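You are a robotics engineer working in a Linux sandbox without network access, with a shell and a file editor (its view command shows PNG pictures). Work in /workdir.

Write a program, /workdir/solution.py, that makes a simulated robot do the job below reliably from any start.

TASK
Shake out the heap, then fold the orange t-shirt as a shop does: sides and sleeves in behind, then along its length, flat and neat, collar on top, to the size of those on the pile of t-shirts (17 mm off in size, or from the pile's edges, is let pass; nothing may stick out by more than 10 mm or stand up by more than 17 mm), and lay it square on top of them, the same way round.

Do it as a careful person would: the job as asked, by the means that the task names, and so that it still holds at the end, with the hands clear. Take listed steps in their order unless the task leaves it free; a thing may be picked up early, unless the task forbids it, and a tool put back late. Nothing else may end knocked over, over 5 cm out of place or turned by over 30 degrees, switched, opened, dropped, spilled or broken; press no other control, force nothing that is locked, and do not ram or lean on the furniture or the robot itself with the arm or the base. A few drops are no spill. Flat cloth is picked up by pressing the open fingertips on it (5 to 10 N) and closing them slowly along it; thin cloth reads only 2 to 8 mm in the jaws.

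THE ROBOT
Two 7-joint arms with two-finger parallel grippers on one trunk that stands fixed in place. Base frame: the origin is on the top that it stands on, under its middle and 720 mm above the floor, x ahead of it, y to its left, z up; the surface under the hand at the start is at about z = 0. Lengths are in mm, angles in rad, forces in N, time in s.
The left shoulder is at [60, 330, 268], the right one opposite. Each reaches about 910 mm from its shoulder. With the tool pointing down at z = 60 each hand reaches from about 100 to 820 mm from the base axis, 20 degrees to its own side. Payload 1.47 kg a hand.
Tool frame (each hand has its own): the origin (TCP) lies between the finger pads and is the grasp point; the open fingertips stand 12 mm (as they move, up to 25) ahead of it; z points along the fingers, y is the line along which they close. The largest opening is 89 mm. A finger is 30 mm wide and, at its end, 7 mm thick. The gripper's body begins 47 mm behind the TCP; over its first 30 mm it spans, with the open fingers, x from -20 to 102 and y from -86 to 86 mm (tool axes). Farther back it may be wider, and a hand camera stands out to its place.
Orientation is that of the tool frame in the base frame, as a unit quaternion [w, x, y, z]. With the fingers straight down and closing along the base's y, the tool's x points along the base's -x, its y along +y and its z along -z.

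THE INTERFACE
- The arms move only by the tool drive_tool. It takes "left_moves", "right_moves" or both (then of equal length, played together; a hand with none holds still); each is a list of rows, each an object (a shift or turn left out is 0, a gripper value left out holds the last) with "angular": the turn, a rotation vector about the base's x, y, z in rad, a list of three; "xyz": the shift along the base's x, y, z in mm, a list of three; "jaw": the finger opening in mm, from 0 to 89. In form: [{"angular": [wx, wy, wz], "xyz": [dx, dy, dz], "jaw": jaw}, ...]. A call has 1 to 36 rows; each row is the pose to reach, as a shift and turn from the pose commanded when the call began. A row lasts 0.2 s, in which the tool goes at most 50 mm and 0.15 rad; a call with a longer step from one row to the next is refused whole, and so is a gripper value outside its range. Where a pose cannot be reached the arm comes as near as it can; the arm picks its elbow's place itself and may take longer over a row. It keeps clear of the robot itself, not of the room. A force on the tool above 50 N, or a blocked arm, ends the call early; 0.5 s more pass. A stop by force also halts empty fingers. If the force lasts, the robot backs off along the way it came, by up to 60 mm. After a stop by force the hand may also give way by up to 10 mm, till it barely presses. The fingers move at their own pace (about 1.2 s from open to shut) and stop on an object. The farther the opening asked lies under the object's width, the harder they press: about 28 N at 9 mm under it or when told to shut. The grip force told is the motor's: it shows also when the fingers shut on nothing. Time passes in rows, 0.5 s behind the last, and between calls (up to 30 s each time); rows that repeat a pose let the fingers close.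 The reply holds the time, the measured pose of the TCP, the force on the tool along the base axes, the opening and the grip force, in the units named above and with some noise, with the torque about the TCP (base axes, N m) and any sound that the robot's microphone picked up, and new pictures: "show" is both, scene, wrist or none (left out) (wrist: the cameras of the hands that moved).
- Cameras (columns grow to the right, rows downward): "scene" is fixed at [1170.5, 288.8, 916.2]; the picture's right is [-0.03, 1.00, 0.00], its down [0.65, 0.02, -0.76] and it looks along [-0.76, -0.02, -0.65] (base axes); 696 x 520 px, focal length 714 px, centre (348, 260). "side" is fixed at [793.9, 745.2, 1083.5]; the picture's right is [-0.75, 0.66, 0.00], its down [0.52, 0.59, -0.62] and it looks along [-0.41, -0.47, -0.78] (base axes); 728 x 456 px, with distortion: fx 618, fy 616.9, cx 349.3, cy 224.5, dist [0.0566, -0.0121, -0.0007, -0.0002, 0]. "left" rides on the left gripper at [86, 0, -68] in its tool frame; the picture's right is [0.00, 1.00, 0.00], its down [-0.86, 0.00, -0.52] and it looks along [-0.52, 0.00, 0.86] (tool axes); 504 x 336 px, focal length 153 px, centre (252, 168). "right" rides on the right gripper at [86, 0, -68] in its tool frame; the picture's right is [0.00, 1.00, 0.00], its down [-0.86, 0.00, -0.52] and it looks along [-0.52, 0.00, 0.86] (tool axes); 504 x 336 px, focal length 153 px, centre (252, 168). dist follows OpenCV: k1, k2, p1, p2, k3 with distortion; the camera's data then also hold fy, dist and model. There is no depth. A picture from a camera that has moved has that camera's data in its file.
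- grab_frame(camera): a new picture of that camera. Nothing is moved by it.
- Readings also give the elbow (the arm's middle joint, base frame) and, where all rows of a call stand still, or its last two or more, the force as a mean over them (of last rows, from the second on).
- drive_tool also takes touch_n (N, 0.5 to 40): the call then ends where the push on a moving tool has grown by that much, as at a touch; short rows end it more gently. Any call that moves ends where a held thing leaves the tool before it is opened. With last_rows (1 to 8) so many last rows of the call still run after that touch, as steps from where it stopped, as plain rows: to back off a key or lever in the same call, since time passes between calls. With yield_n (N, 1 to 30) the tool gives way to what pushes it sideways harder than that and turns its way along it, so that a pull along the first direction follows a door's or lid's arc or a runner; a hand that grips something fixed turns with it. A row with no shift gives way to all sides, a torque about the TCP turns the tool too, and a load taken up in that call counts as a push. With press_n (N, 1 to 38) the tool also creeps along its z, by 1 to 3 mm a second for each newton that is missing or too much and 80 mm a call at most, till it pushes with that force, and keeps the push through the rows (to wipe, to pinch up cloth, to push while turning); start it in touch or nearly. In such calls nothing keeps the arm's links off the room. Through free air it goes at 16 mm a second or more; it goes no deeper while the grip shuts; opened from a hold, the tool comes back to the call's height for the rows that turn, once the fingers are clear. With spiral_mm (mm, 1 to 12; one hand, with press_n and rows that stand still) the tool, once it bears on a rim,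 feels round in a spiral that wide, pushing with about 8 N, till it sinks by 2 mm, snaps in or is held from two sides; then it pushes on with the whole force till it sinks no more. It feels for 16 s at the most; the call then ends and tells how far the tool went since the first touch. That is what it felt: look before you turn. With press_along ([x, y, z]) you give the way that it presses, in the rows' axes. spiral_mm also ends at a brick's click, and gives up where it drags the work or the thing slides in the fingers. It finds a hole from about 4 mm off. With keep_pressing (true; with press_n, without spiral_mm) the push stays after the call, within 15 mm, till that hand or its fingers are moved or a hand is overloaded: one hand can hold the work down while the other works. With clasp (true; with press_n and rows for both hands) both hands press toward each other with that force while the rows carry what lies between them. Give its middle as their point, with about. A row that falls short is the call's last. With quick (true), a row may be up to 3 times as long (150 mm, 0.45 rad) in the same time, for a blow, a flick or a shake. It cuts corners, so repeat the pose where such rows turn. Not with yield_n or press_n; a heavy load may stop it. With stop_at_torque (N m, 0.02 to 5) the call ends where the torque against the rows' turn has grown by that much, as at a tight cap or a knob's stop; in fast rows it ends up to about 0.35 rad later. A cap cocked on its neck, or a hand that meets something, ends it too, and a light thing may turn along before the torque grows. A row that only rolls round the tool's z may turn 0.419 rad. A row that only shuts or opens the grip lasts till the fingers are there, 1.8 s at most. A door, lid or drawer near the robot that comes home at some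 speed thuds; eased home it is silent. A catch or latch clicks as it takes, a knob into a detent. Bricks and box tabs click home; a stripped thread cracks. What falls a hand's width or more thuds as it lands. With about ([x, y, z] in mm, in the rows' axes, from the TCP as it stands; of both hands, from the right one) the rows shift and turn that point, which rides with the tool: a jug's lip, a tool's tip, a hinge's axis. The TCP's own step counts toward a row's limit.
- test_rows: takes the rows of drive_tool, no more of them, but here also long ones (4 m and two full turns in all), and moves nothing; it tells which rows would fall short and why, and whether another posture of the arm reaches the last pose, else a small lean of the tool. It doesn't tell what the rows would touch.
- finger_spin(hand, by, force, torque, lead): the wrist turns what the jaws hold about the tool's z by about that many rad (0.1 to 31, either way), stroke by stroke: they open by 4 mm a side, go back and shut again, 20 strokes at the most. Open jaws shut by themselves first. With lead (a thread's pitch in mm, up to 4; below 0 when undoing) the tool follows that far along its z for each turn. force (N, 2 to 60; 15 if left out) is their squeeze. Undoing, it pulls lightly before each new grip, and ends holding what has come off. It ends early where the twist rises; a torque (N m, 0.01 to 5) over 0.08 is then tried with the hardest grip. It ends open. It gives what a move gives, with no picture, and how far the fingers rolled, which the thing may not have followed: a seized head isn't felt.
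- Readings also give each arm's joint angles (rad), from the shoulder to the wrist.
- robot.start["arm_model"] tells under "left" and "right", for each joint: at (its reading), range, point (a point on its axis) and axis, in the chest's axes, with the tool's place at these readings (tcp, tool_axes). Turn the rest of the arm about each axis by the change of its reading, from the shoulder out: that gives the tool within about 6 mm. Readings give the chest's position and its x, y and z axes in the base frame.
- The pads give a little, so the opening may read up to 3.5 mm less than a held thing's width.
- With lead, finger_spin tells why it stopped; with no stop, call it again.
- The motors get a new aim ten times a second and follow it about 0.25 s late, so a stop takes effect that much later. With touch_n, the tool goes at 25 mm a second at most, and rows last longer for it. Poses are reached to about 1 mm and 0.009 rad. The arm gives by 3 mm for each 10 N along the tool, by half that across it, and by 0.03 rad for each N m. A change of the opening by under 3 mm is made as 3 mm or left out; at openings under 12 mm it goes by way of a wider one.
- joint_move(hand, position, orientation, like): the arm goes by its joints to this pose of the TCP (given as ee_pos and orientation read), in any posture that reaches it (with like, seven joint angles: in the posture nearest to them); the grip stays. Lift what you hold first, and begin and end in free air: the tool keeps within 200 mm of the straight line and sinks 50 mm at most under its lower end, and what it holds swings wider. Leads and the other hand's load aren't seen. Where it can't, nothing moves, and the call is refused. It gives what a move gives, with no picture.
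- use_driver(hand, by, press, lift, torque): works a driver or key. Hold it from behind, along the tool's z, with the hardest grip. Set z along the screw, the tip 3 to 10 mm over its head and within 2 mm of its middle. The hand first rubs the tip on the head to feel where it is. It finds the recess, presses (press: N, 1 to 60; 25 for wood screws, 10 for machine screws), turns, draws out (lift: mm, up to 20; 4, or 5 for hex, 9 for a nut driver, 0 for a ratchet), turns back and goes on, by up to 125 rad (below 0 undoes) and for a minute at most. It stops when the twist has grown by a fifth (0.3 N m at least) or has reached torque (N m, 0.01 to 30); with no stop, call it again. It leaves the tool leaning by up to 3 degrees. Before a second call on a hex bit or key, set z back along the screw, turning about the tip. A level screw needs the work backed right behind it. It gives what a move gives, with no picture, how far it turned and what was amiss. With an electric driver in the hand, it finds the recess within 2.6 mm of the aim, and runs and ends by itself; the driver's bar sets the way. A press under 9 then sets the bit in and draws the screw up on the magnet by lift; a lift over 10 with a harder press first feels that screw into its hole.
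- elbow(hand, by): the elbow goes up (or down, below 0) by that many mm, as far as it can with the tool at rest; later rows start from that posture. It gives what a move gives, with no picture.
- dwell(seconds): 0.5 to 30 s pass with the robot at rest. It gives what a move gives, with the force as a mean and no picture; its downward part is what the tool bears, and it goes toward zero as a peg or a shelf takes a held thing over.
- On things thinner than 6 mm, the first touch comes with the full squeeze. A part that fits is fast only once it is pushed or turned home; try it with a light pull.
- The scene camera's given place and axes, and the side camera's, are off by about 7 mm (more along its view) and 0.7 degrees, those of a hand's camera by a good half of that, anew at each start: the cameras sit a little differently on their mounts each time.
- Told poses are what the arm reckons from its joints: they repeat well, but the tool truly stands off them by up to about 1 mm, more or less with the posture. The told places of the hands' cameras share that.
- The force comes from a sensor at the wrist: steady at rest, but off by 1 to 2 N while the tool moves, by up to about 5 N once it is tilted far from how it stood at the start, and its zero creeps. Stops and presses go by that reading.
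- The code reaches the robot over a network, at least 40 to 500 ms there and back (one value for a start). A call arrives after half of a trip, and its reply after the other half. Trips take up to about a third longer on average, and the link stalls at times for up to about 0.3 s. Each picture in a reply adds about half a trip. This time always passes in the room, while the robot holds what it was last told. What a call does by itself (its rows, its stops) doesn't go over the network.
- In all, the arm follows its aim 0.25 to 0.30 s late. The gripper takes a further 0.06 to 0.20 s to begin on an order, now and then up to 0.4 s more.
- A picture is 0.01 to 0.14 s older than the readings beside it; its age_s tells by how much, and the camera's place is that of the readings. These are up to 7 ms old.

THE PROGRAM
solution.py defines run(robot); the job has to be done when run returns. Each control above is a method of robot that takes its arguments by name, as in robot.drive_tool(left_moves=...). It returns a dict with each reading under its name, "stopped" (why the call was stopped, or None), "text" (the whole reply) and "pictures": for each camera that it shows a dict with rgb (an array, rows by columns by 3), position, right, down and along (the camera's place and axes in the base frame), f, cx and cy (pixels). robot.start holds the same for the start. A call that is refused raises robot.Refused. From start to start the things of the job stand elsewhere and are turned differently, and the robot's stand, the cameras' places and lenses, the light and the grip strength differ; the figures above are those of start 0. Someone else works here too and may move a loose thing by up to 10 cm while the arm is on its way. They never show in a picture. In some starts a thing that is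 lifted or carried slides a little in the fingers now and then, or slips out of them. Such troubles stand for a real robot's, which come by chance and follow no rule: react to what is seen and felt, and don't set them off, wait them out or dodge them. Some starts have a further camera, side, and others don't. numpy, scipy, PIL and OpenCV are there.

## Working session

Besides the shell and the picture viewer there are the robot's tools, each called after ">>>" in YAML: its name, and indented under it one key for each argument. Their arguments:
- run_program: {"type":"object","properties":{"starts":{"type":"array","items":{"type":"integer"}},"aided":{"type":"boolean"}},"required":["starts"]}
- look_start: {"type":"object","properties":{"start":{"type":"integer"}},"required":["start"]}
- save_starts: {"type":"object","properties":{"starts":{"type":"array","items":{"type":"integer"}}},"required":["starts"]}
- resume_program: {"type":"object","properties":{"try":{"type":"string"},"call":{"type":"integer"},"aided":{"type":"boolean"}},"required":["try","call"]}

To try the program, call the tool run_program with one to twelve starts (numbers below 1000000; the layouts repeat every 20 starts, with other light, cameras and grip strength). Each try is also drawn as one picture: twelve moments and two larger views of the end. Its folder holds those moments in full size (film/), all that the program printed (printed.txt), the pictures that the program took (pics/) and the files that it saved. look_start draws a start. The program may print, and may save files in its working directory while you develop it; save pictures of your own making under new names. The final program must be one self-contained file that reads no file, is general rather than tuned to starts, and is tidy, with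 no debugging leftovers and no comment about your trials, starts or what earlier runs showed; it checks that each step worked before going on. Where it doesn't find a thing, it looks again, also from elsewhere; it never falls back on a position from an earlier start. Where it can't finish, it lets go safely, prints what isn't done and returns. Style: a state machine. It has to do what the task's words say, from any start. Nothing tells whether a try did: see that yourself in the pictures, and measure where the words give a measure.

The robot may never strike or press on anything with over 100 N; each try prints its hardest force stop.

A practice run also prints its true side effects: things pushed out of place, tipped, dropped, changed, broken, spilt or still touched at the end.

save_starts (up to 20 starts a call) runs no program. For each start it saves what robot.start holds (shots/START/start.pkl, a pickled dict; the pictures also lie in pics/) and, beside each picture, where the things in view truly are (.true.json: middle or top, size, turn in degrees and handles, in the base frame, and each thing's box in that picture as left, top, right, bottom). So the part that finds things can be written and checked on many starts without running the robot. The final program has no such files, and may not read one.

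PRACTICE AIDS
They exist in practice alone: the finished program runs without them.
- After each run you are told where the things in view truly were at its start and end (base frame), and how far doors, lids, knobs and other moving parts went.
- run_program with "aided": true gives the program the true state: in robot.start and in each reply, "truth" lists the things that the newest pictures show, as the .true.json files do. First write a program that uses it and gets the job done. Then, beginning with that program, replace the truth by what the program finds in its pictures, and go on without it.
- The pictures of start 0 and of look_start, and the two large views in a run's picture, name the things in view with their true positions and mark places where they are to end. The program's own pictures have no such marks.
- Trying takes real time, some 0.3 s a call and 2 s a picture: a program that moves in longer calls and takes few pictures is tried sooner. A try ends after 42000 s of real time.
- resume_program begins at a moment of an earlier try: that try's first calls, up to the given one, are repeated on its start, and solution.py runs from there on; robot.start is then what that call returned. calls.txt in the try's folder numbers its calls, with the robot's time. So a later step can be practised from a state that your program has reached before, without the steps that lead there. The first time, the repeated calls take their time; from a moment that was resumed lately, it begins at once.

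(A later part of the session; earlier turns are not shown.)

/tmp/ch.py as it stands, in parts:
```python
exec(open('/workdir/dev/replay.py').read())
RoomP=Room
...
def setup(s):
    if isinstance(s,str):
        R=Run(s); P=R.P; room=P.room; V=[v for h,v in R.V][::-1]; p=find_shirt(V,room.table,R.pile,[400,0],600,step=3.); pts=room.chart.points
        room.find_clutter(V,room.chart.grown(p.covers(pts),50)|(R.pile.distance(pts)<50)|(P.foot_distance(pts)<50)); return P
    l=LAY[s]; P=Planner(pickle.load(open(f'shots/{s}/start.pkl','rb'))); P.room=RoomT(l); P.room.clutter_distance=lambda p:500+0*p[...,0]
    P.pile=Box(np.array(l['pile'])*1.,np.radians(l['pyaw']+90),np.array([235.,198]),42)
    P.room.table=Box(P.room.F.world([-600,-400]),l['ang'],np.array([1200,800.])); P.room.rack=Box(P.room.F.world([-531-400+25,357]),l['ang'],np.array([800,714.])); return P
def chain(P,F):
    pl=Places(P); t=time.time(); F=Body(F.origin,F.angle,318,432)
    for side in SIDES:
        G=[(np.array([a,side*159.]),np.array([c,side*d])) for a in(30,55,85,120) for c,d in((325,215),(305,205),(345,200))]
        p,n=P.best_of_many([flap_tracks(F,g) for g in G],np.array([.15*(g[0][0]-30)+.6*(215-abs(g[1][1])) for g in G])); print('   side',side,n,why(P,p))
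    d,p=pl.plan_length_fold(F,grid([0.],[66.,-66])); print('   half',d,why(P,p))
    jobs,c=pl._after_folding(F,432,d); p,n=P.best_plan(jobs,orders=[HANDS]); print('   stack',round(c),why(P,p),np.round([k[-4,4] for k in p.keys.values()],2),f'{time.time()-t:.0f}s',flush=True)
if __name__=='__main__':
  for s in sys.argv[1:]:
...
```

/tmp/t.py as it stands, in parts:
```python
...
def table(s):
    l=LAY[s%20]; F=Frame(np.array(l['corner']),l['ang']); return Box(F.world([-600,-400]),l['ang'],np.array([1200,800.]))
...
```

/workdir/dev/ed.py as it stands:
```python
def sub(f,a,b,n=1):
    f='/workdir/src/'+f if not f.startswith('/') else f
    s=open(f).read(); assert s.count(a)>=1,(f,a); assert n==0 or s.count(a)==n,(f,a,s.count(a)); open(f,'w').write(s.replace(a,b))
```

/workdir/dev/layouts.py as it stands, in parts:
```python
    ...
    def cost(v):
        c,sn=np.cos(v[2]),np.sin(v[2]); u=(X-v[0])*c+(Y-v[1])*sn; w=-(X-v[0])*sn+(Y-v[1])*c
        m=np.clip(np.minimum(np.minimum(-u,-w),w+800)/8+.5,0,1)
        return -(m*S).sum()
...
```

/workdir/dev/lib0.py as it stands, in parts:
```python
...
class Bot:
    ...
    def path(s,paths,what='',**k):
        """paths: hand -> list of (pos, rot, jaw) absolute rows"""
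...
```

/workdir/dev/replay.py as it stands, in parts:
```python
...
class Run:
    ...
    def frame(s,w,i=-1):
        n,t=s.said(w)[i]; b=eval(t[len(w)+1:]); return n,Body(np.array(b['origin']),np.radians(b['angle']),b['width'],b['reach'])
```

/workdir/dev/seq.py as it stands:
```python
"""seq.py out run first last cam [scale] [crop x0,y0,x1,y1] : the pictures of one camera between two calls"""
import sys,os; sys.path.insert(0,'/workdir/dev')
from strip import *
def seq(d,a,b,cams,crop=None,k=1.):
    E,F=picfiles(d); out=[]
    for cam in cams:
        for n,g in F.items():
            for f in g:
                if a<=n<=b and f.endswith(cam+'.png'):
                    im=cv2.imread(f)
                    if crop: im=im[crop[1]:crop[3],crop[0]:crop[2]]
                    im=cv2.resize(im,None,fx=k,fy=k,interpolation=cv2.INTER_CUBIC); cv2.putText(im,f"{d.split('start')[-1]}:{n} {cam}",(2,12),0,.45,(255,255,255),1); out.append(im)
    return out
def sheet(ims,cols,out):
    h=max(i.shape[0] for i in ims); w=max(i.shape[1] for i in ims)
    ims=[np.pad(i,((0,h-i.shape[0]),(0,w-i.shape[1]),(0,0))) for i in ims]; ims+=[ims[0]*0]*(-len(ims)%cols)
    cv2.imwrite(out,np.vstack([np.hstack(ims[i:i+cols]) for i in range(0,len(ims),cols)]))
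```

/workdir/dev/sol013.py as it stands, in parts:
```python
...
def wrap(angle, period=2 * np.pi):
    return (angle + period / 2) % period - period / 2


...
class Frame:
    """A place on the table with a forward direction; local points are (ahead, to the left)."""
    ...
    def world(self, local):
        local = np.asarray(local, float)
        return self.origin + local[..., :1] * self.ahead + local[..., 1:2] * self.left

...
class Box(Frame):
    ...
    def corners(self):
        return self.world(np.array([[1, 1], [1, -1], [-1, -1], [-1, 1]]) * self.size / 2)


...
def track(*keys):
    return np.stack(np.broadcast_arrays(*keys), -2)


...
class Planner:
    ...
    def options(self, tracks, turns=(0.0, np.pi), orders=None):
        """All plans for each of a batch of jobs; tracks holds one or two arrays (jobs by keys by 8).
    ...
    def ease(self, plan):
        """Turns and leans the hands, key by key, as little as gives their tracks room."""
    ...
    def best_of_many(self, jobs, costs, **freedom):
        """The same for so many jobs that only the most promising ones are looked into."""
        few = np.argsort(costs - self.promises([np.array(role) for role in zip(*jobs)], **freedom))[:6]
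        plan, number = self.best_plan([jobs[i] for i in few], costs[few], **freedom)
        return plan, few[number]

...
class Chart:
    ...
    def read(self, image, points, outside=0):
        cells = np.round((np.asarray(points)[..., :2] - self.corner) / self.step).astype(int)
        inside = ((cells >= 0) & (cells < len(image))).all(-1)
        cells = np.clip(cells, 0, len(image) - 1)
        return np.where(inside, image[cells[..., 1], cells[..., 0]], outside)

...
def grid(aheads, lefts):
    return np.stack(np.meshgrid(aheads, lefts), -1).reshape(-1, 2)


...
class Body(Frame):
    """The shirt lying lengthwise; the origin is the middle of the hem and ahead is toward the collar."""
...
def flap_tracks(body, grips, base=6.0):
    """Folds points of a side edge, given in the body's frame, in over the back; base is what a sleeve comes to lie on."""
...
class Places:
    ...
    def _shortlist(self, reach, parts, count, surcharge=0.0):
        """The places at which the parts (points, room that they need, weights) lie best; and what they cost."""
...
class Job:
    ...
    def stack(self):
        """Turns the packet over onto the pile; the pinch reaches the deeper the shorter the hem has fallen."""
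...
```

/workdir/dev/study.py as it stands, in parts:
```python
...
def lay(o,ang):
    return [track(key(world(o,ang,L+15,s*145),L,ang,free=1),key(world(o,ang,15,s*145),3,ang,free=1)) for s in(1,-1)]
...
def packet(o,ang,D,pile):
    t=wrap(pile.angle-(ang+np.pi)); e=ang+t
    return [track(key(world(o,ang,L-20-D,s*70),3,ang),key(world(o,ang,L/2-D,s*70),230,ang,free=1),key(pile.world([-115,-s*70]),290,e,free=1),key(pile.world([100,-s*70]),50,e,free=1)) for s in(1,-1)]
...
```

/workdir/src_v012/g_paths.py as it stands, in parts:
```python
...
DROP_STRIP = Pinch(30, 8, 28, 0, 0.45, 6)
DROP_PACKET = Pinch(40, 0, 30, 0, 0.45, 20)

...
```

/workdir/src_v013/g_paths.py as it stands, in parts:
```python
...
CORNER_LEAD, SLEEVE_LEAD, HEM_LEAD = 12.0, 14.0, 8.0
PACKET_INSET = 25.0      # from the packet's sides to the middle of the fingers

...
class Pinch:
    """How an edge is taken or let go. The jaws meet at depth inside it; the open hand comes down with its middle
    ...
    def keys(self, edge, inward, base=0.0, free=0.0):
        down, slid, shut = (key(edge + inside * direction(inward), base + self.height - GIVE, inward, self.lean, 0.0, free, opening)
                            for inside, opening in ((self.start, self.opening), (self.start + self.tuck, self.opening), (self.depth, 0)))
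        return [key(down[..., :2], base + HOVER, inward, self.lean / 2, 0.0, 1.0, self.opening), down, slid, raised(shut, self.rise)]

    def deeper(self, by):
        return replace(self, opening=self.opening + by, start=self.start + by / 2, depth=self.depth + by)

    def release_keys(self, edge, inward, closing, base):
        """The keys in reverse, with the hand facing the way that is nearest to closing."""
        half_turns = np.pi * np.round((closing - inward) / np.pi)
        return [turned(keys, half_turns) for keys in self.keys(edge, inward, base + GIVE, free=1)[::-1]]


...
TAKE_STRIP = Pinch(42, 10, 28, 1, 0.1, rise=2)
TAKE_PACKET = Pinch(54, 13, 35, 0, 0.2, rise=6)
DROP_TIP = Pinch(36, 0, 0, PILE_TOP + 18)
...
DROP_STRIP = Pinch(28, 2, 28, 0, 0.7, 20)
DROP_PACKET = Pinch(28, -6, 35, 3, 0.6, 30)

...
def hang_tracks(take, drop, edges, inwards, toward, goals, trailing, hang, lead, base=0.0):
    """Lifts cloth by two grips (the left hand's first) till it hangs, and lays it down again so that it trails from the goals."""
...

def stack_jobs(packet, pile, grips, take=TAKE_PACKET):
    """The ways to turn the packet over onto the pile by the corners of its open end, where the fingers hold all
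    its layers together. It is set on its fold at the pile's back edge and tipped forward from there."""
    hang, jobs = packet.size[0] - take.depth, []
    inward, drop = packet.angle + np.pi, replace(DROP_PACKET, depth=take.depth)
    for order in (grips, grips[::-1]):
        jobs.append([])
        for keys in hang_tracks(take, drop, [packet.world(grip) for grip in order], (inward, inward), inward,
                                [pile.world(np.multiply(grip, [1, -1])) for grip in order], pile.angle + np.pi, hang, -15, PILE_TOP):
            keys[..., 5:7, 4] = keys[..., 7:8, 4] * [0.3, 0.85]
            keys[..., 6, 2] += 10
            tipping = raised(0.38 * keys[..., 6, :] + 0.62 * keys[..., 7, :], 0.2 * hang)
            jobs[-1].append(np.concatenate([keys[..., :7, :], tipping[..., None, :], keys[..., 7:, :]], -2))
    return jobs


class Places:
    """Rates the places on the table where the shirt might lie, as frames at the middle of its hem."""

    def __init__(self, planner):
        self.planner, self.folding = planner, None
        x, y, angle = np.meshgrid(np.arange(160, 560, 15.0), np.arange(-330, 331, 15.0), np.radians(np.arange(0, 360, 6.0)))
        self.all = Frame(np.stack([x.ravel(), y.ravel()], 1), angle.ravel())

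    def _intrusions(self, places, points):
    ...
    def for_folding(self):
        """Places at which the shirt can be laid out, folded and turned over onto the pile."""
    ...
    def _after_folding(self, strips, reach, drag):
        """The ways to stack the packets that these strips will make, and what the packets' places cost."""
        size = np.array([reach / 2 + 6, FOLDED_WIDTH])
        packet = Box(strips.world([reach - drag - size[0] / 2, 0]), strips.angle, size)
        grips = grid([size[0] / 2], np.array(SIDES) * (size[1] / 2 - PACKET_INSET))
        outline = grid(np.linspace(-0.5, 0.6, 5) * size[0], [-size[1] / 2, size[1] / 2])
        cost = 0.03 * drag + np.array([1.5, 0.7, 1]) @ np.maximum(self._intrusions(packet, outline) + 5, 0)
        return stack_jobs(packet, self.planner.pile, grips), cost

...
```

```bash
cd /workdir; cat > /tmp/e1.py <<'E'
import sys; sys.path.insert(0,'/workdir/dev')
from ed import sub
s=open('/workdir/src/g_paths.py').read()
a=s.index('def stack_jobs'); b=s.index('class Places')
s=s[:a]+'''def stack_jobs(packet, pile, grips):
    """The ways to turn the packet over onto the pile by two points of its fold, which are given in its frame."""
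    return [hang_tracks(TAKE_PACKET, DROP_PACKET, [packet.world(grip) for grip in order], (packet.angle,) * 2, packet.angle,
                        [pile.world(np.multiply(grip, [1, -1])) for grip in order], pile.angle,
                        packet.size[0] - TAKE_PACKET.depth, 10, PILE_TOP) for order in (grips, grips[::-1])]


'''+s[b:]
open('/workdir/src/g_paths.py','w').write(s)
sub('g_paths.py','TAKE_PACKET = Pinch(54, 13, 35, 0, 0.2, rise=6)','TAKE_PACKET = Pinch(50, 12, 30, 0, 0.25, rise=3)')
sub('g_paths.py','DROP_PACKET = Pinch(28, -6, 35, 3, 0.6, 30)','DROP_PACKET = Pinch(40, 0, 30, 0, 0.45, 20)')
sub('g_paths.py','''    def deeper(self, by):
        return replace(self, opening=self.opening + by, start=self.start + by / 2, depth=self.depth + by)

''','')
sub('g_paths.py','grid([size[0] / 2], np.array','grid([-size[0] / 2], np.array')
sub('g_paths.py','np.linspace(-0.5, 0.6, 5) * size[0]','np.linspace(-0.6, 0.5, 5) * size[0]')
sub('g_paths.py','PACKET_INSET = 25.0','PACKET_INSET = 28.0')
E
python3 /tmp/e1.py; cat dev/whyhook.py | head -30; cat > /tmp/rel.py <<'E'
exec(open('/tmp/ch.py').read().split("if __name__")[0])
for s in map(int,sys.argv[1:]):
    P=setup(s); pile=P.pile; out=[]
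    for inset in (28,45):
      for lean in (.45,.2,0,-.2):
        drop=Pinch(40,0,30,0,lean,20)
        tr=[track(*drop.keys(pile.world([-114,side*(93-inset)]),pile.angle,42,1),*drop.release_keys(pile.world([-114,side*(93-inset)]),pile.angle,pile.angle,42)) for side in SIDES]
        p=max(P.options([t[None] for t in tr])[0],key=lambda p:p.margin); e=P.ease(p)
        out.append(f'{p.margin:4.0f}/{e.margin:3.0f}')
    print(s,np.round(pile.origin),round(np.degrees(pile.angle)),' '.join(out),flush=True)
E
(python3 /tmp/rel.py 0 1 2 3 4 5 6 7 8 9 > /tmp/o1 &  python3 /tmp/rel.py 10 11 12 13 14 15 16 17 18 19 > /tmp/o2; wait); cat /tmp/o1 /tmp/o2
```

```text
def why(P,plan):
    out=[]; B={h:P.arms[h].balls(q) for h,q in plan.starts.items()}; K=np.array(list(plan.keys.values())); c=np.maximum(steps_between(K,30.,.13),1)
    for h,k in plan.keys.items():
        m,_,b=P.rate(h,k[None],c); B[h]=b[0]; m=m[0]; at=np.interp(np.arange(len(m)),np.concatenate([[0],np.cumsum(c)]),np.arange(len(c)+1))
        for j,n in enumerate('joint self post table room pile miss'.split()):
            if m[:,j].min()<4: out.append(f'{h[0]}:{n} {m[:,j].min():.0f}@{at[m[:,j].argmin()]:.1f}')
    v=P.between_arms(B)
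    if v.min()<4: out.append(f'arms {v.min():.0f}@{at[v.argmin()]:.1f}')
    return f"{plan.margin:.0f}/{plan.cost:.0f} {''.join(h[0] for h in plan.keys)} "+' '.join(out)
0 [435. -16.] 88   13/ 14   30/ 30   30/ 30   30/ 30   11/ 14   25/ 25   30/ 30   30/ 30
1 [ 268. -135.] 33  -10/ 10   15/ 15   21/ 21   13/ 14  -20/ 10   13/ 14   18/ 18  -17/ 13
2 [664.  16.] 92   -0/ 11    7/ 14   14/ 14   16/ 16    5/ 11  -11/ 12  -12/ 13   -9/ 13
3 [405.   4.] 90   19/ 19   30/ 30   30/ 30   30/ 30   15/ 15   30/ 30   30/ 30   30/ 30
4 [220. -87.] 66  -33/ 13    5/ 13   26/ 22   24/ 23  -47/ 12   -5/ 13   -1/ 13    5/ 14
5 [ 368. -212.] 53  -46/  6  -12/ 12   15/ 15   25/ 25  -36/ 11    2/ 14   24/ 24   30/ 30
6 [ 244. -190.] 37  -69/-70  -62/ -4  -43/  9  -22/ 13  -66/-67  -70/ -9  -43/  5  -35/ 11
7 [612.  12.] 110   25/ 24   -6/ 13  -10/ 14   11/ 13    5/ 14   -7/ 13  -15/ 13   10/ 13
8 [ 276. -172.] 78  -64/ 11  -48/ 10  -34/ 10   -9/ 11  -55/ -1  -34/ 10  -19/ 11  -18/  8
9 [ 270. -174.] 40  -67/-13  -46/  7  -27/ 11   -5/  6  -71/-74  -52/  6  -34/  8  -16/ -2
10 [ 287. -195.] 43  -67/-30  -49/ -2  -33/ 11  -15/ 10  -68/-77  -65/-10  -37/ -5  -23/  2
11 [ 269. -192.] 16    0/ 11    4/ 12    4/  8    4/ 12   -9/  7    3/ 12    1/  7  -14/ 11
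12 [ 278. -159.] 22   11/ 14   22/ 22   22/ 22   13/ 14    2/ 13   24/ 24   24/ 24  -17/ 14
13 [ 268. -253.] 3  -41/-10  -24/-10  -14/-10  -14/-10  -37/ -7  -23/ -7  -20/ -7  -18/ -7
14 [ 225. -164.] 51  -60/  6  -40/ 10  -14/ 12   10/ 10  -68/-14  -54/  6  -34/ 11   -8/  1
15 [ 302. -214.] 45  -61/-72  -58/ -5  -42/-14  -28/ -2  -70/-78  -69/-15  -30/ -9  -16/ -1
16 [ 265. -213.] 55  -72/-66  -65/ -5  -66/  0  -40/  0  -79/-79  -73/-75  -70/-42  -41/ -1
17 [ 200. -139.] 62  -41/ 12  -21/ 12    5/ 13    7/ 13  -58/  7  -37/ 11  -10/ 10   -4/ 11
18 [ 382. -213.] 50  -40/  9   -3/  3   30/ 30   30/ 30  -30/ 12   11/ 14   30/ 30   30/ 30
19 [ 318. -224.] 39  -60/-66  -60/-14  -30/-14  -17/  4  -70/-74  -61/-17  -19/-18   -5/ 10
```

```bash
cd /workdir; sed -i 's/DROP_PACKET = Pinch(40, 0, 30, 0, 0.45, 20)/DROP_PACKET = Pinch(40, 0, 30, 10, 0.1, 20)/' src/g_paths.py; cat > /tmp/lay.py <<'E'
exec(open('/tmp/ch.py').read().split("if __name__")[0])
from seq import sheet
SH=np.array([[0,159],[255,159],[262,185],[322,225],[400,160],[440,50],[426,0]]); SH=np.vstack([SH,(SH*[1,-1])[::-1]])
def draw(P,Fs,tag):
    im=np.full((400,400,3),255,'u1'); h=lambda p:np.round(np.stack([(500-np.asarray(p)[...,1])/2.5,(850-np.asarray(p)[...,0])/2.5],-1)).astype('i4')
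    cv2.fillPoly(im,[h(P.room.table.corners())],(190,230,190))
    if hasattr(P.room,'rack'): cv2.fillPoly(im,[h(P.room.rack.corners())],(120,120,160))
    cv2.fillPoly(im,[h(Box(P.pile.origin,P.pile.angle,np.array([229.,189])).corners())],(0,220,240)); cv2.line(im,tuple(h(P.pile.origin)),tuple(h(P.pile.world([114,0]))),(0,0,0),1)
    for c,r in(((60,330),66),((60,-330),66),((5,0),50)): cv2.circle(im,tuple(h(np.array(c))),int(r/2.5),(90,90,90),-1)
    for F,col in zip(Fs,((0,0,255),(255,0,0))): cv2.polylines(im,[h(F.world(SH))],True,col,1)
    cv2.putText(im,tag,(2,12),0,.45,(0,0,0),1); return im
if __name__=='__main__':
  for s in sys.argv[1:]:
    P=setup(int(s)); t=time.time(); places,cost=Places(P).for_folding(); i=np.argmin(cost); F=Frame(places.origin[i],places.angle[i])
    print('==',s,np.round(F.origin),round(np.degrees(F.angle)),'cost',round(cost[i]),f'{time.time()-t:.0f}s'); chain(P,F)
    cv2.imwrite(f'/tmp/lay{int(s):02d}.png',draw(P,[F],f'{s} cost {cost[i]:.0f}'))
E
(python3 /tmp/lay.py 0 2 4 6 8 10 12 14 16 18 > /tmp/o1 &  python3 /tmp/lay.py 1 3 5 7 9 11 13 15 17 19 > /tmp/o2; wait); cat /tmp/o1 /tmp/o2 | cut -c1-130; python3 -c "
import sys,glob,cv2; sys.path.insert(0,'/workdir/dev'); from seq import sheet
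sheet([cv2.resize(cv2.imread(f),(320,320),interpolation=cv2.INTER_AREA) for f in sorted(glob.glob('/tmp/lay??.png'))],5,'/workdir/view/a.png')"
```

```text
Still running in the background as job /tmp/bash_jobs.1000/4d2442503cc4 (pid 12169).
```

View /workdir/view/a.png

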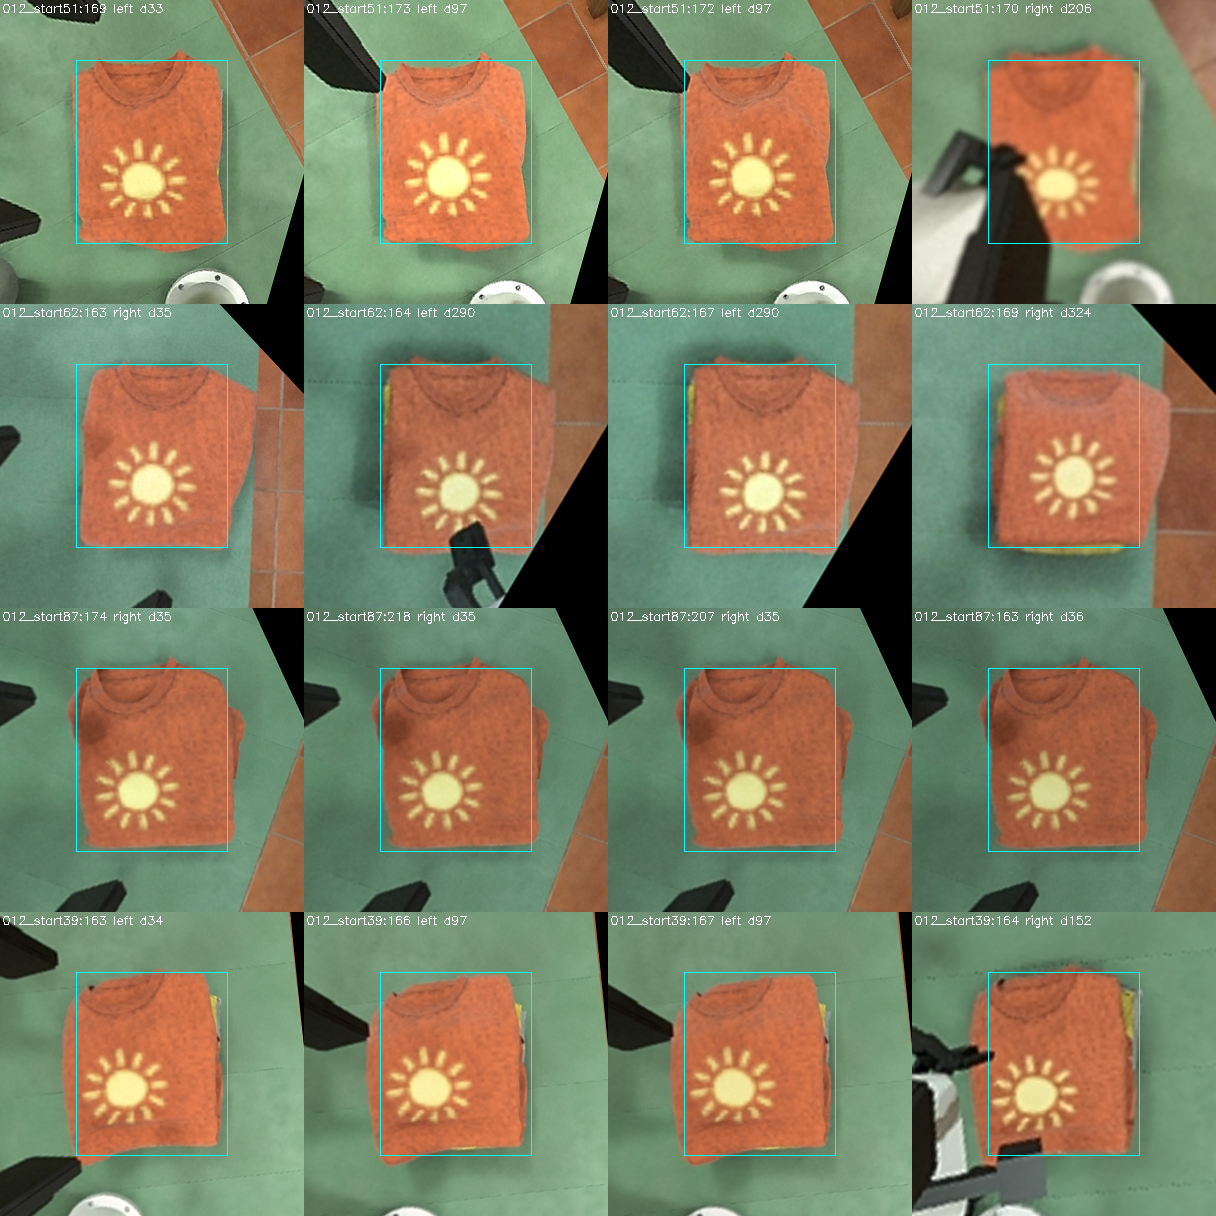

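```bash
cat /tmp/bash_jobs.1000/4d2442503cc4/stdout /tmp/bash_jobs.1000/4d2442503cc4/stderr
```

```text
== 0 [585. 256.] 192 cost 51 44s
   side 1 0 14/1 lr 
   side -1 0 -12/1 lr r:joint -8@2.0 arms -12@1.0
   half 70.0 12/2 rl 
   stack 2 14/2 lr  [-0.1  -0.09] 23s
== 2 [279.  80.] 282 cost 4 38s
   side 1 0 17/1 lr 
   side -1 1 9/8 lr 
   half 0.0 13/2 rl 
   stack 0 13/2 lr  [-0.08  0.11] 26s
== 4 [149. 215.] 330 cost 124 66s
   side 1 1 13/8 lr 
   side -1 0 6/2 lr 
   half 0.0 -9/3 lr l:joint -9@1.0 l:self -3@1.0 l:room -7@2.0
   stack 0 13/23 lr  [-0.11 -0.1 ] 18s
== 6 [379.  68.] 186 cost 143 68s
   side 1 1 5/55 rl 
   side -1 2 -34/60 rl l:post -34@8.2 arms -1@5.9
   half 250.0 5/6 rl 
   stack 8 9/3 lr  [ 0.05 -0.04] 39s
== 8 [525.  -1.] 168 cost 53 52s
   side 1 0 13/1 rl 
   side -1 0 15/1 rl 
   half 200.0 8/2 rl 
   stack 6 12/3 lr  [ 0.03 -0.07] 40s
== 10 [495.  59.] 168 cost 18 49s
   side 1 0 6/1 rl 
   side -1 1 14/7 rl 
   half 140.0 13/2 rl 
   stack 4 11/2 lr  [ 0.05 -0.08] 19s
== 12 [495.  59.] 168 cost 18 53s
   side 1 0 6/1 rl 
   side -1 4 9/11 rl 
   half 140.0 13/2 rl 
   stack 4 11/2 lr  [-0.1 -0.1] 13s
== 14 [439.  67.] 174 cost 173 67s
   side 1 0 6/2 rl 
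   side -1 10 6/57 lr 
   half 250.0 4/2 rl 
   stack 16 -4/6 lr l:miss -4@6.7 [0.16 0.06] 39s
== 16 [495.  59.] 168 cost 46 52s
   side 1 0 6/1 rl 
   side -1 1 14/7 rl 
   half 70.0 12/3 rl 
   stack 2 6/5 lr  [ 0.35 -0.11] 42s
== 18 [525.  44.] 168 cost 26 46s
   side 1 0 6/1 rl 
   side -1 0 13/1 rl 
   half 140.0 13/2 rl 
   stack 4 11/2 lr  [-0.09 -0.09] 20s
== 1 [480.  74.] 168 cost 42 41s
   side 1 0 6/1 rl 
   side -1 0 -4/1 rl l:room -4@0.6
   half 140.0 13/2 rl 
   stack 4 9/2 lr  [-0.1 -0.1] 15s
== 3 [129. 140.] 282 cost 159 62s
   side 1 0 10/3 lr 
   side -1 3 -37/5 lr l:post -37@0.6 l:table -6@6.0 l:room -35@0.0 r:post -7@1.0 arms 3@3.0
   half 70.0 8/3 lr 
   stack 2 4/3 lr r:post 4@1.0 [-0.09 -0.1 ] 46s
== 5 [559.   7.] 174 cost 46 40s
   side 1 0 6/1 rl 
   side -1 0 17/1 rl 
   half 140.0 13/2 rl 
   stack 4 8/2 lr  [-0.1 -0.1] 17s
== 7 [317. 129.] 276 cost 1 51s
   side 1 0 10/1 lr 
   side -1 3 6/5 lr 
   half 0.0 13/2 rl 
   stack 0 14/1 lr  [-0.08 -0.15] 26s
== 9 [495.  59.] 168 cost 19 54s
   side 1 0 6/1 rl 
   side -1 1 16/7 rl 
   half 140.0 13/2 rl 
   stack 4 12/2 lr  [-0.02  0.03] 22s
== 11 [495.  59.] 168 cost 12 59s
   side 1 0 6/1 rl 
   side -1 1 13/7 rl 
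   half 70.0 12/3 rl 
   stack 2 12/3 lr  [-0.11 -0.03] 17s
== 13 [510.  74.] 168 cost 28 39s
   side 1 0 12/1 rl 
   side -1 11 13/80 lr 
   half 70.0 8/2 rl 
   stack 2 -7/4 lr r:self -7@9.8 [-0.08 -0.45] 36s
== 15 [495.  59.] 168 cost 23 53s
   side 1 0 7/1 rl 
   side -1 4 5/11 rl 
   half 140.0 13/2 rl 
   stack 4 11/3 lr  [ 0.18 -0.13] 27s
== 17 [429.  22.] 162 cost 131 62s
   side 1 1 14/7 rl 
   side -1 3 -23/5 rl l:post -16@8.0 l:room -23@0.8
   half 250.0 12/2 rl 
   stack 8 0/5 lr arms 0@10.0 [ 0.17 -0.12] 54s
== 19 [495.  59.] 168 cost 23 44s
   side 1 0 14/1 rl 
   side -1 1 13/7 rl 
   half 140.0 11/2 rl 
   stack 4 11/3 lr  [ 0.07 -0.1 ] 22s
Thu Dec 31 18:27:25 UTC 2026
```

View /workdir/view/a.png

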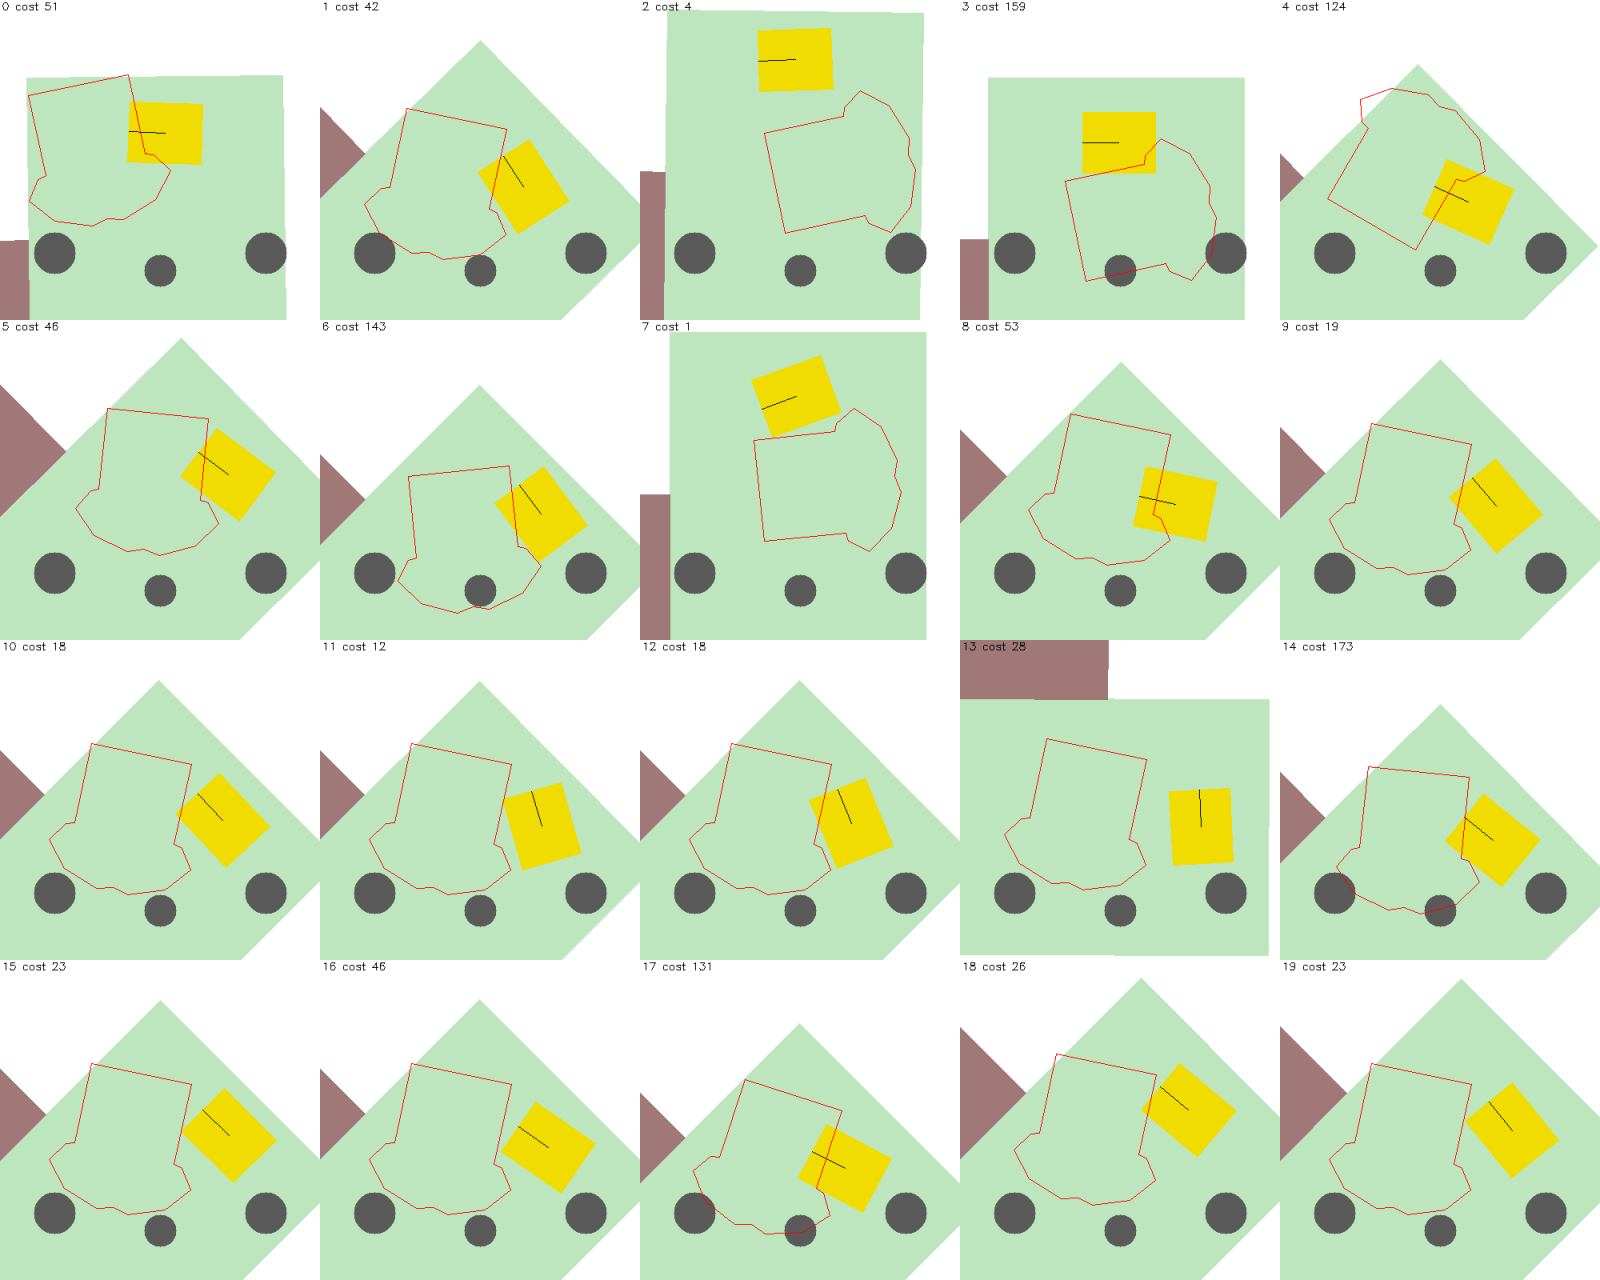

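```bash
cd /workdir; cat > /tmp/lane.py <<'E'
exec(open('/tmp/lay.py').read().split("if __name__")[0])
for s in map(int,sys.argv[1:]):
    P=setup(s); pl=Places(P); half,line,along=159,92,np.linspace(0,440,12); grips=np.array([[35,159],[322,200]])
    places,cost=pl._shortlist(440,[(grid(along,[-line,-30,30,line]),3,(1,1,1)),(grid(.95*along,[-half,half]),0,(.1,.25,1)),(np.vstack([grips,grips*[1,-1]]),12,(1,1,1))],8,300*np.maximum(np.abs(wrap(pl.all.angle-np.radians(150)))-.6,0))
    for i in range(5):
        F=Body(places.origin[i],places.angle[i]); out=[]
        for side in SIDES:
            G=[(np.array([a,side*159.]),np.array([c,side*d])) for a in(30,55) for c,d in((325,205),(295,195),(355,190))]
            p,n=P.best_of_many([flap_tracks(F,g) for g in G],np.zeros(len(G))); out.append(f'{n} '+why(P,p))
        print(s,np.round(F.origin),round(np.degrees(F.angle)),round(cost[i]),' | '.join(out),flush=True)
    cv2.imwrite(f'/tmp/lane{s:02d}.png',draw(P,[Frame(places.origin[i],places.angle[i]) for i in (0,1)],str(s)))
E
(python3 /tmp/lane.py 4 6 1 > /tmp/o1 &  python3 /tmp/lane.py 14 17 8 > /tmp/o2; wait); cat /tmp/o1 /tmp/o2 | cut -c1-190; python3 -c "
import sys,glob,cv2; sys.path.insert(0,'/workdir/dev'); from seq import sheet
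sheet([cv2.imread(f) for f in sorted(glob.glob('/tmp/lane??.png'))],3,'/workdir/view/a.png')"
```

```text
Traceback (most recent call last):
  File "/tmp/lane.py", line 1, in <module>
    exec(open('/tmp/lay.py').read().split("if __name__")[0])
    ~~~~^^^^^^^^^^^^^^^^^^^^^^^^^^^^^^^^^^^^^^^^^^^^^^^^^^^^
  File "<string>", line 1
    exec(open('/tmp/ch.py').read().split("
                                         ^
SyntaxError: unterminated string literal (detected at line 1)
Traceback (most recent call last):
  File "/tmp/lane.py", line 1, in <module>
    exec(open('/tmp/lay.py').read().split("if __name__")[0])
    ~~~~^^^^^^^^^^^^^^^^^^^^^^^^^^^^^^^^^^^^^^^^^^^^^^^^^^^^
  File "<string>", line 1
    exec(open('/tmp/ch.py').read().split("
                                         ^
SyntaxError: unterminated string literal (detected at line 1)
Traceback (most recent call last):
  File "<string>", line 3, in <module>
    sheet([cv2.imread(f) for f in sorted(glob.glob('/tmp/lane??.png'))],3,'/workdir/view/a.png')
    ~~~~~^^^^^^^^^^^^^^^^^^^^^^^^^^^^^^^^^^^^^^^^^^^^^^^^^^^^^^^^^^^^^^^^^^^^^^^^^^^^^^^^^^^^^^^
  File "/workdir/dev/seq.py", line 15, in sheet
    h=max(i.shape[0] for i in ims); w=max(i.shape[1] for i in ims)
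ValueError: max() iterable argument is empty
```

View /workdir/view/a.png

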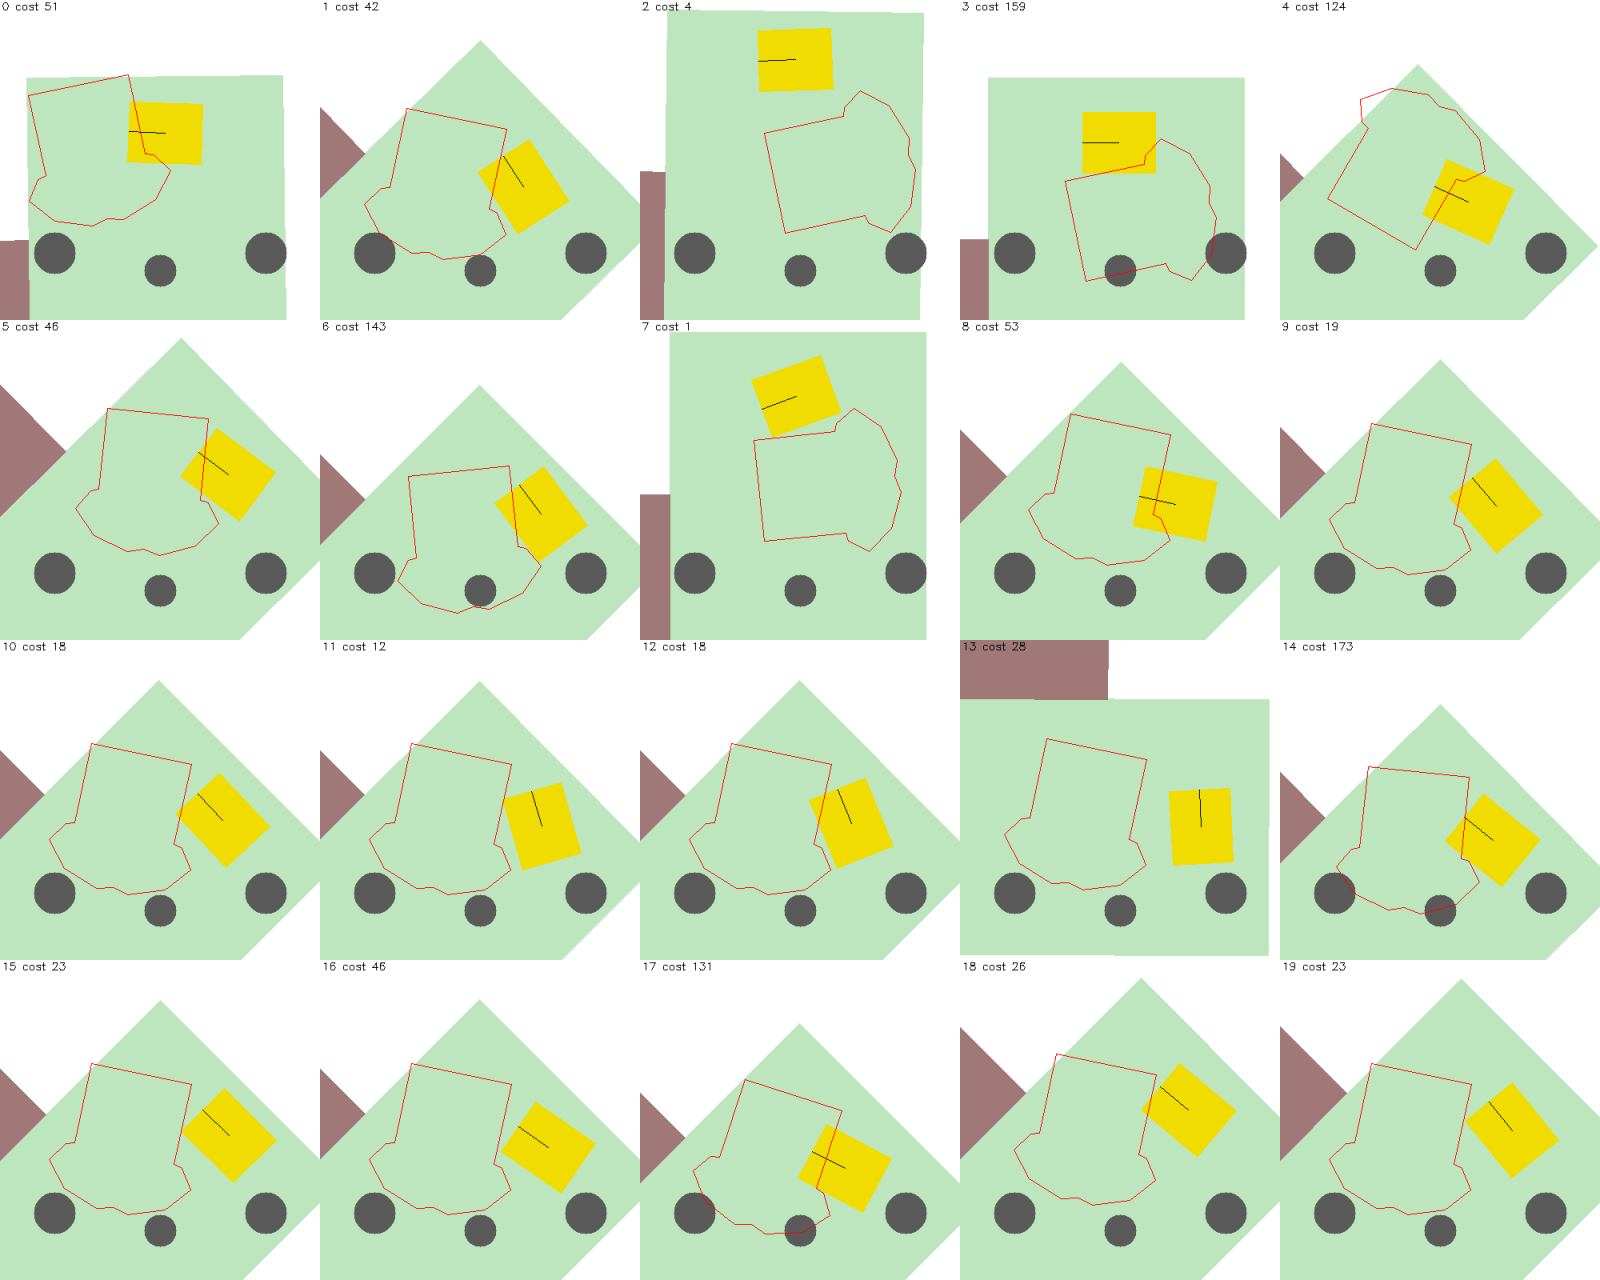

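```bash
cd /workdir; python3 - <<'E'
a=open('/tmp/ch.py').read().split("if __name__")[0]
b=open('/tmp/lay.py').read().split('\n',1)[1].split("if __name__")[0]
open('/workdir/dev/chl.py','w').write(a+b)
s=open('/tmp/lane.py').read().split('\n',1)[1]; open('/tmp/lane.py','w').write("exec(open('/workdir/dev/chl.py').read())\n"+s)
E
(python3 /tmp/lane.py 4 6 1 > /tmp/o1 &  python3 /tmp/lane.py 14 17 8 > /tmp/o2; wait); cat /tmp/o1 /tmp/o2 | cut -c1-190; python3 -c "
import sys,glob,cv2; sys.path.insert(0,'/workdir/dev'); from seq import sheet
sheet([cv2.resize(cv2.imread(f),(320,320),interpolation=cv2.INTER_AREA) for f in sorted(glob.glob('/tmp/lane??.png'))],3,'/workdir/view/b.png')"
```

```text
4 [471.  25.] 150 6 5 0/3 rl l:post 0@0.8 | 0 -11/1 rl l:room -11@2.0
4 [518. -24.] 144 10 5 13/174 lr  | 4 11/142 lr 
4 [473.  21.] 144 8 4 5/144 lr  | 0 -22/1 rl l:room -22@2.0
4 [496.  16.] 156 14 0 5/1 rl  | 4 -0/104 lr r:pile -0@8.0
4 [472. -73.] 132 33 4 5/177 lr  | 3 10/203 lr 
6 [518. -99.] 144 12 1 14/1 rl  | 4 13/1 rl 
6 [425.  60.] 180 21 1 6/7 rl  | 1 7/10 rl 
6 [496. -44.] 156 22 1 6/1 rl  | 4 13/101 lr 
6 [456. -20.] 150 27 1 -27/3 rl r:pile -27@1.0 | 4 11/124 lr 
6 [ 503. -132.] 138 19 1 6/1 rl  | 1 11/1 rl 
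1 [548. -54.] 144 7 1 13/1 rl  | 1 -9/2 rl l:room -9@3.5
1 [511.  16.] 156 12 1 6/1 rl  | 4 13/102 lr 
1 [495.  59.] 168 13 0 5/2 rl  | 5 12/64 lr 
1 [ 563. -102.] 138 16 0 13/1 rl  | 4 13/1 rl 
1 [486.  40.] 150 29 2 4/5 rl r:pile 4@0.8 | 0 -161/1 rl l:room -42@0.8 l:miss -161@6.0
14 [488. -69.] 144 5 5 -4/4 rl r:pile -4@3.2 | 4 13/1 rl 
14 [518. -99.] 144 6 1 -2/2 rl l:pile -2@2.0 | 4 13/2 rl 
14 [496. -44.] 156 23 2 16/1 rl  | 4 13/102 lr 
14 [ 503. -132.] 138 13 1 6/1 rl  | 1 13/2 rl 
14 [410.  60.] 180 38 0 6/18 rl  | 5 -74/5 lr r:joint -30@6.0 r:post -28@5.9 arms -74@0.0
17 [458. -39.] 144 5 5 -15/4 rl l:post -15@0.8 l:pile 4@3.0 | 2 -39/1 rl l:room -39@2.0
17 [488. -69.] 144 5 2 -18/1 rl l:post -8@1.0 l:room -18@8.4 | 4 13/2 rl 
17 [456. -20.] 150 7 1 11/1 rl  | 2 -183/1 rl l:room -32@0.8 l:miss -384@8.2
17 [ 488. -102.] 138 15 1 -40/3 rl l:post -24@3.4 l:pile -40@4.1 | 1 13/1 rl 
17 [429.  22.] 162 41 1 10/1 rl  | 4 9/2 rl 
8 [496.   1.] 156 3 1 14/1 rl  | 4 10/1 rl 
8 [563. -84.] 144 4 0 3/1 rl l:pile 3@4.2 | 4 13/1 rl 
8 [525.  -1.] 168 6 2 18/1 rl  | 0 13/1 rl 
8 [518. -39.] 144 4 1 6/158 lr  | 4 -5/2 rl l:room -5@0.8
8 [485.  60.] 180 8 2 18/2 rl  | 2 4/4 rl 
```

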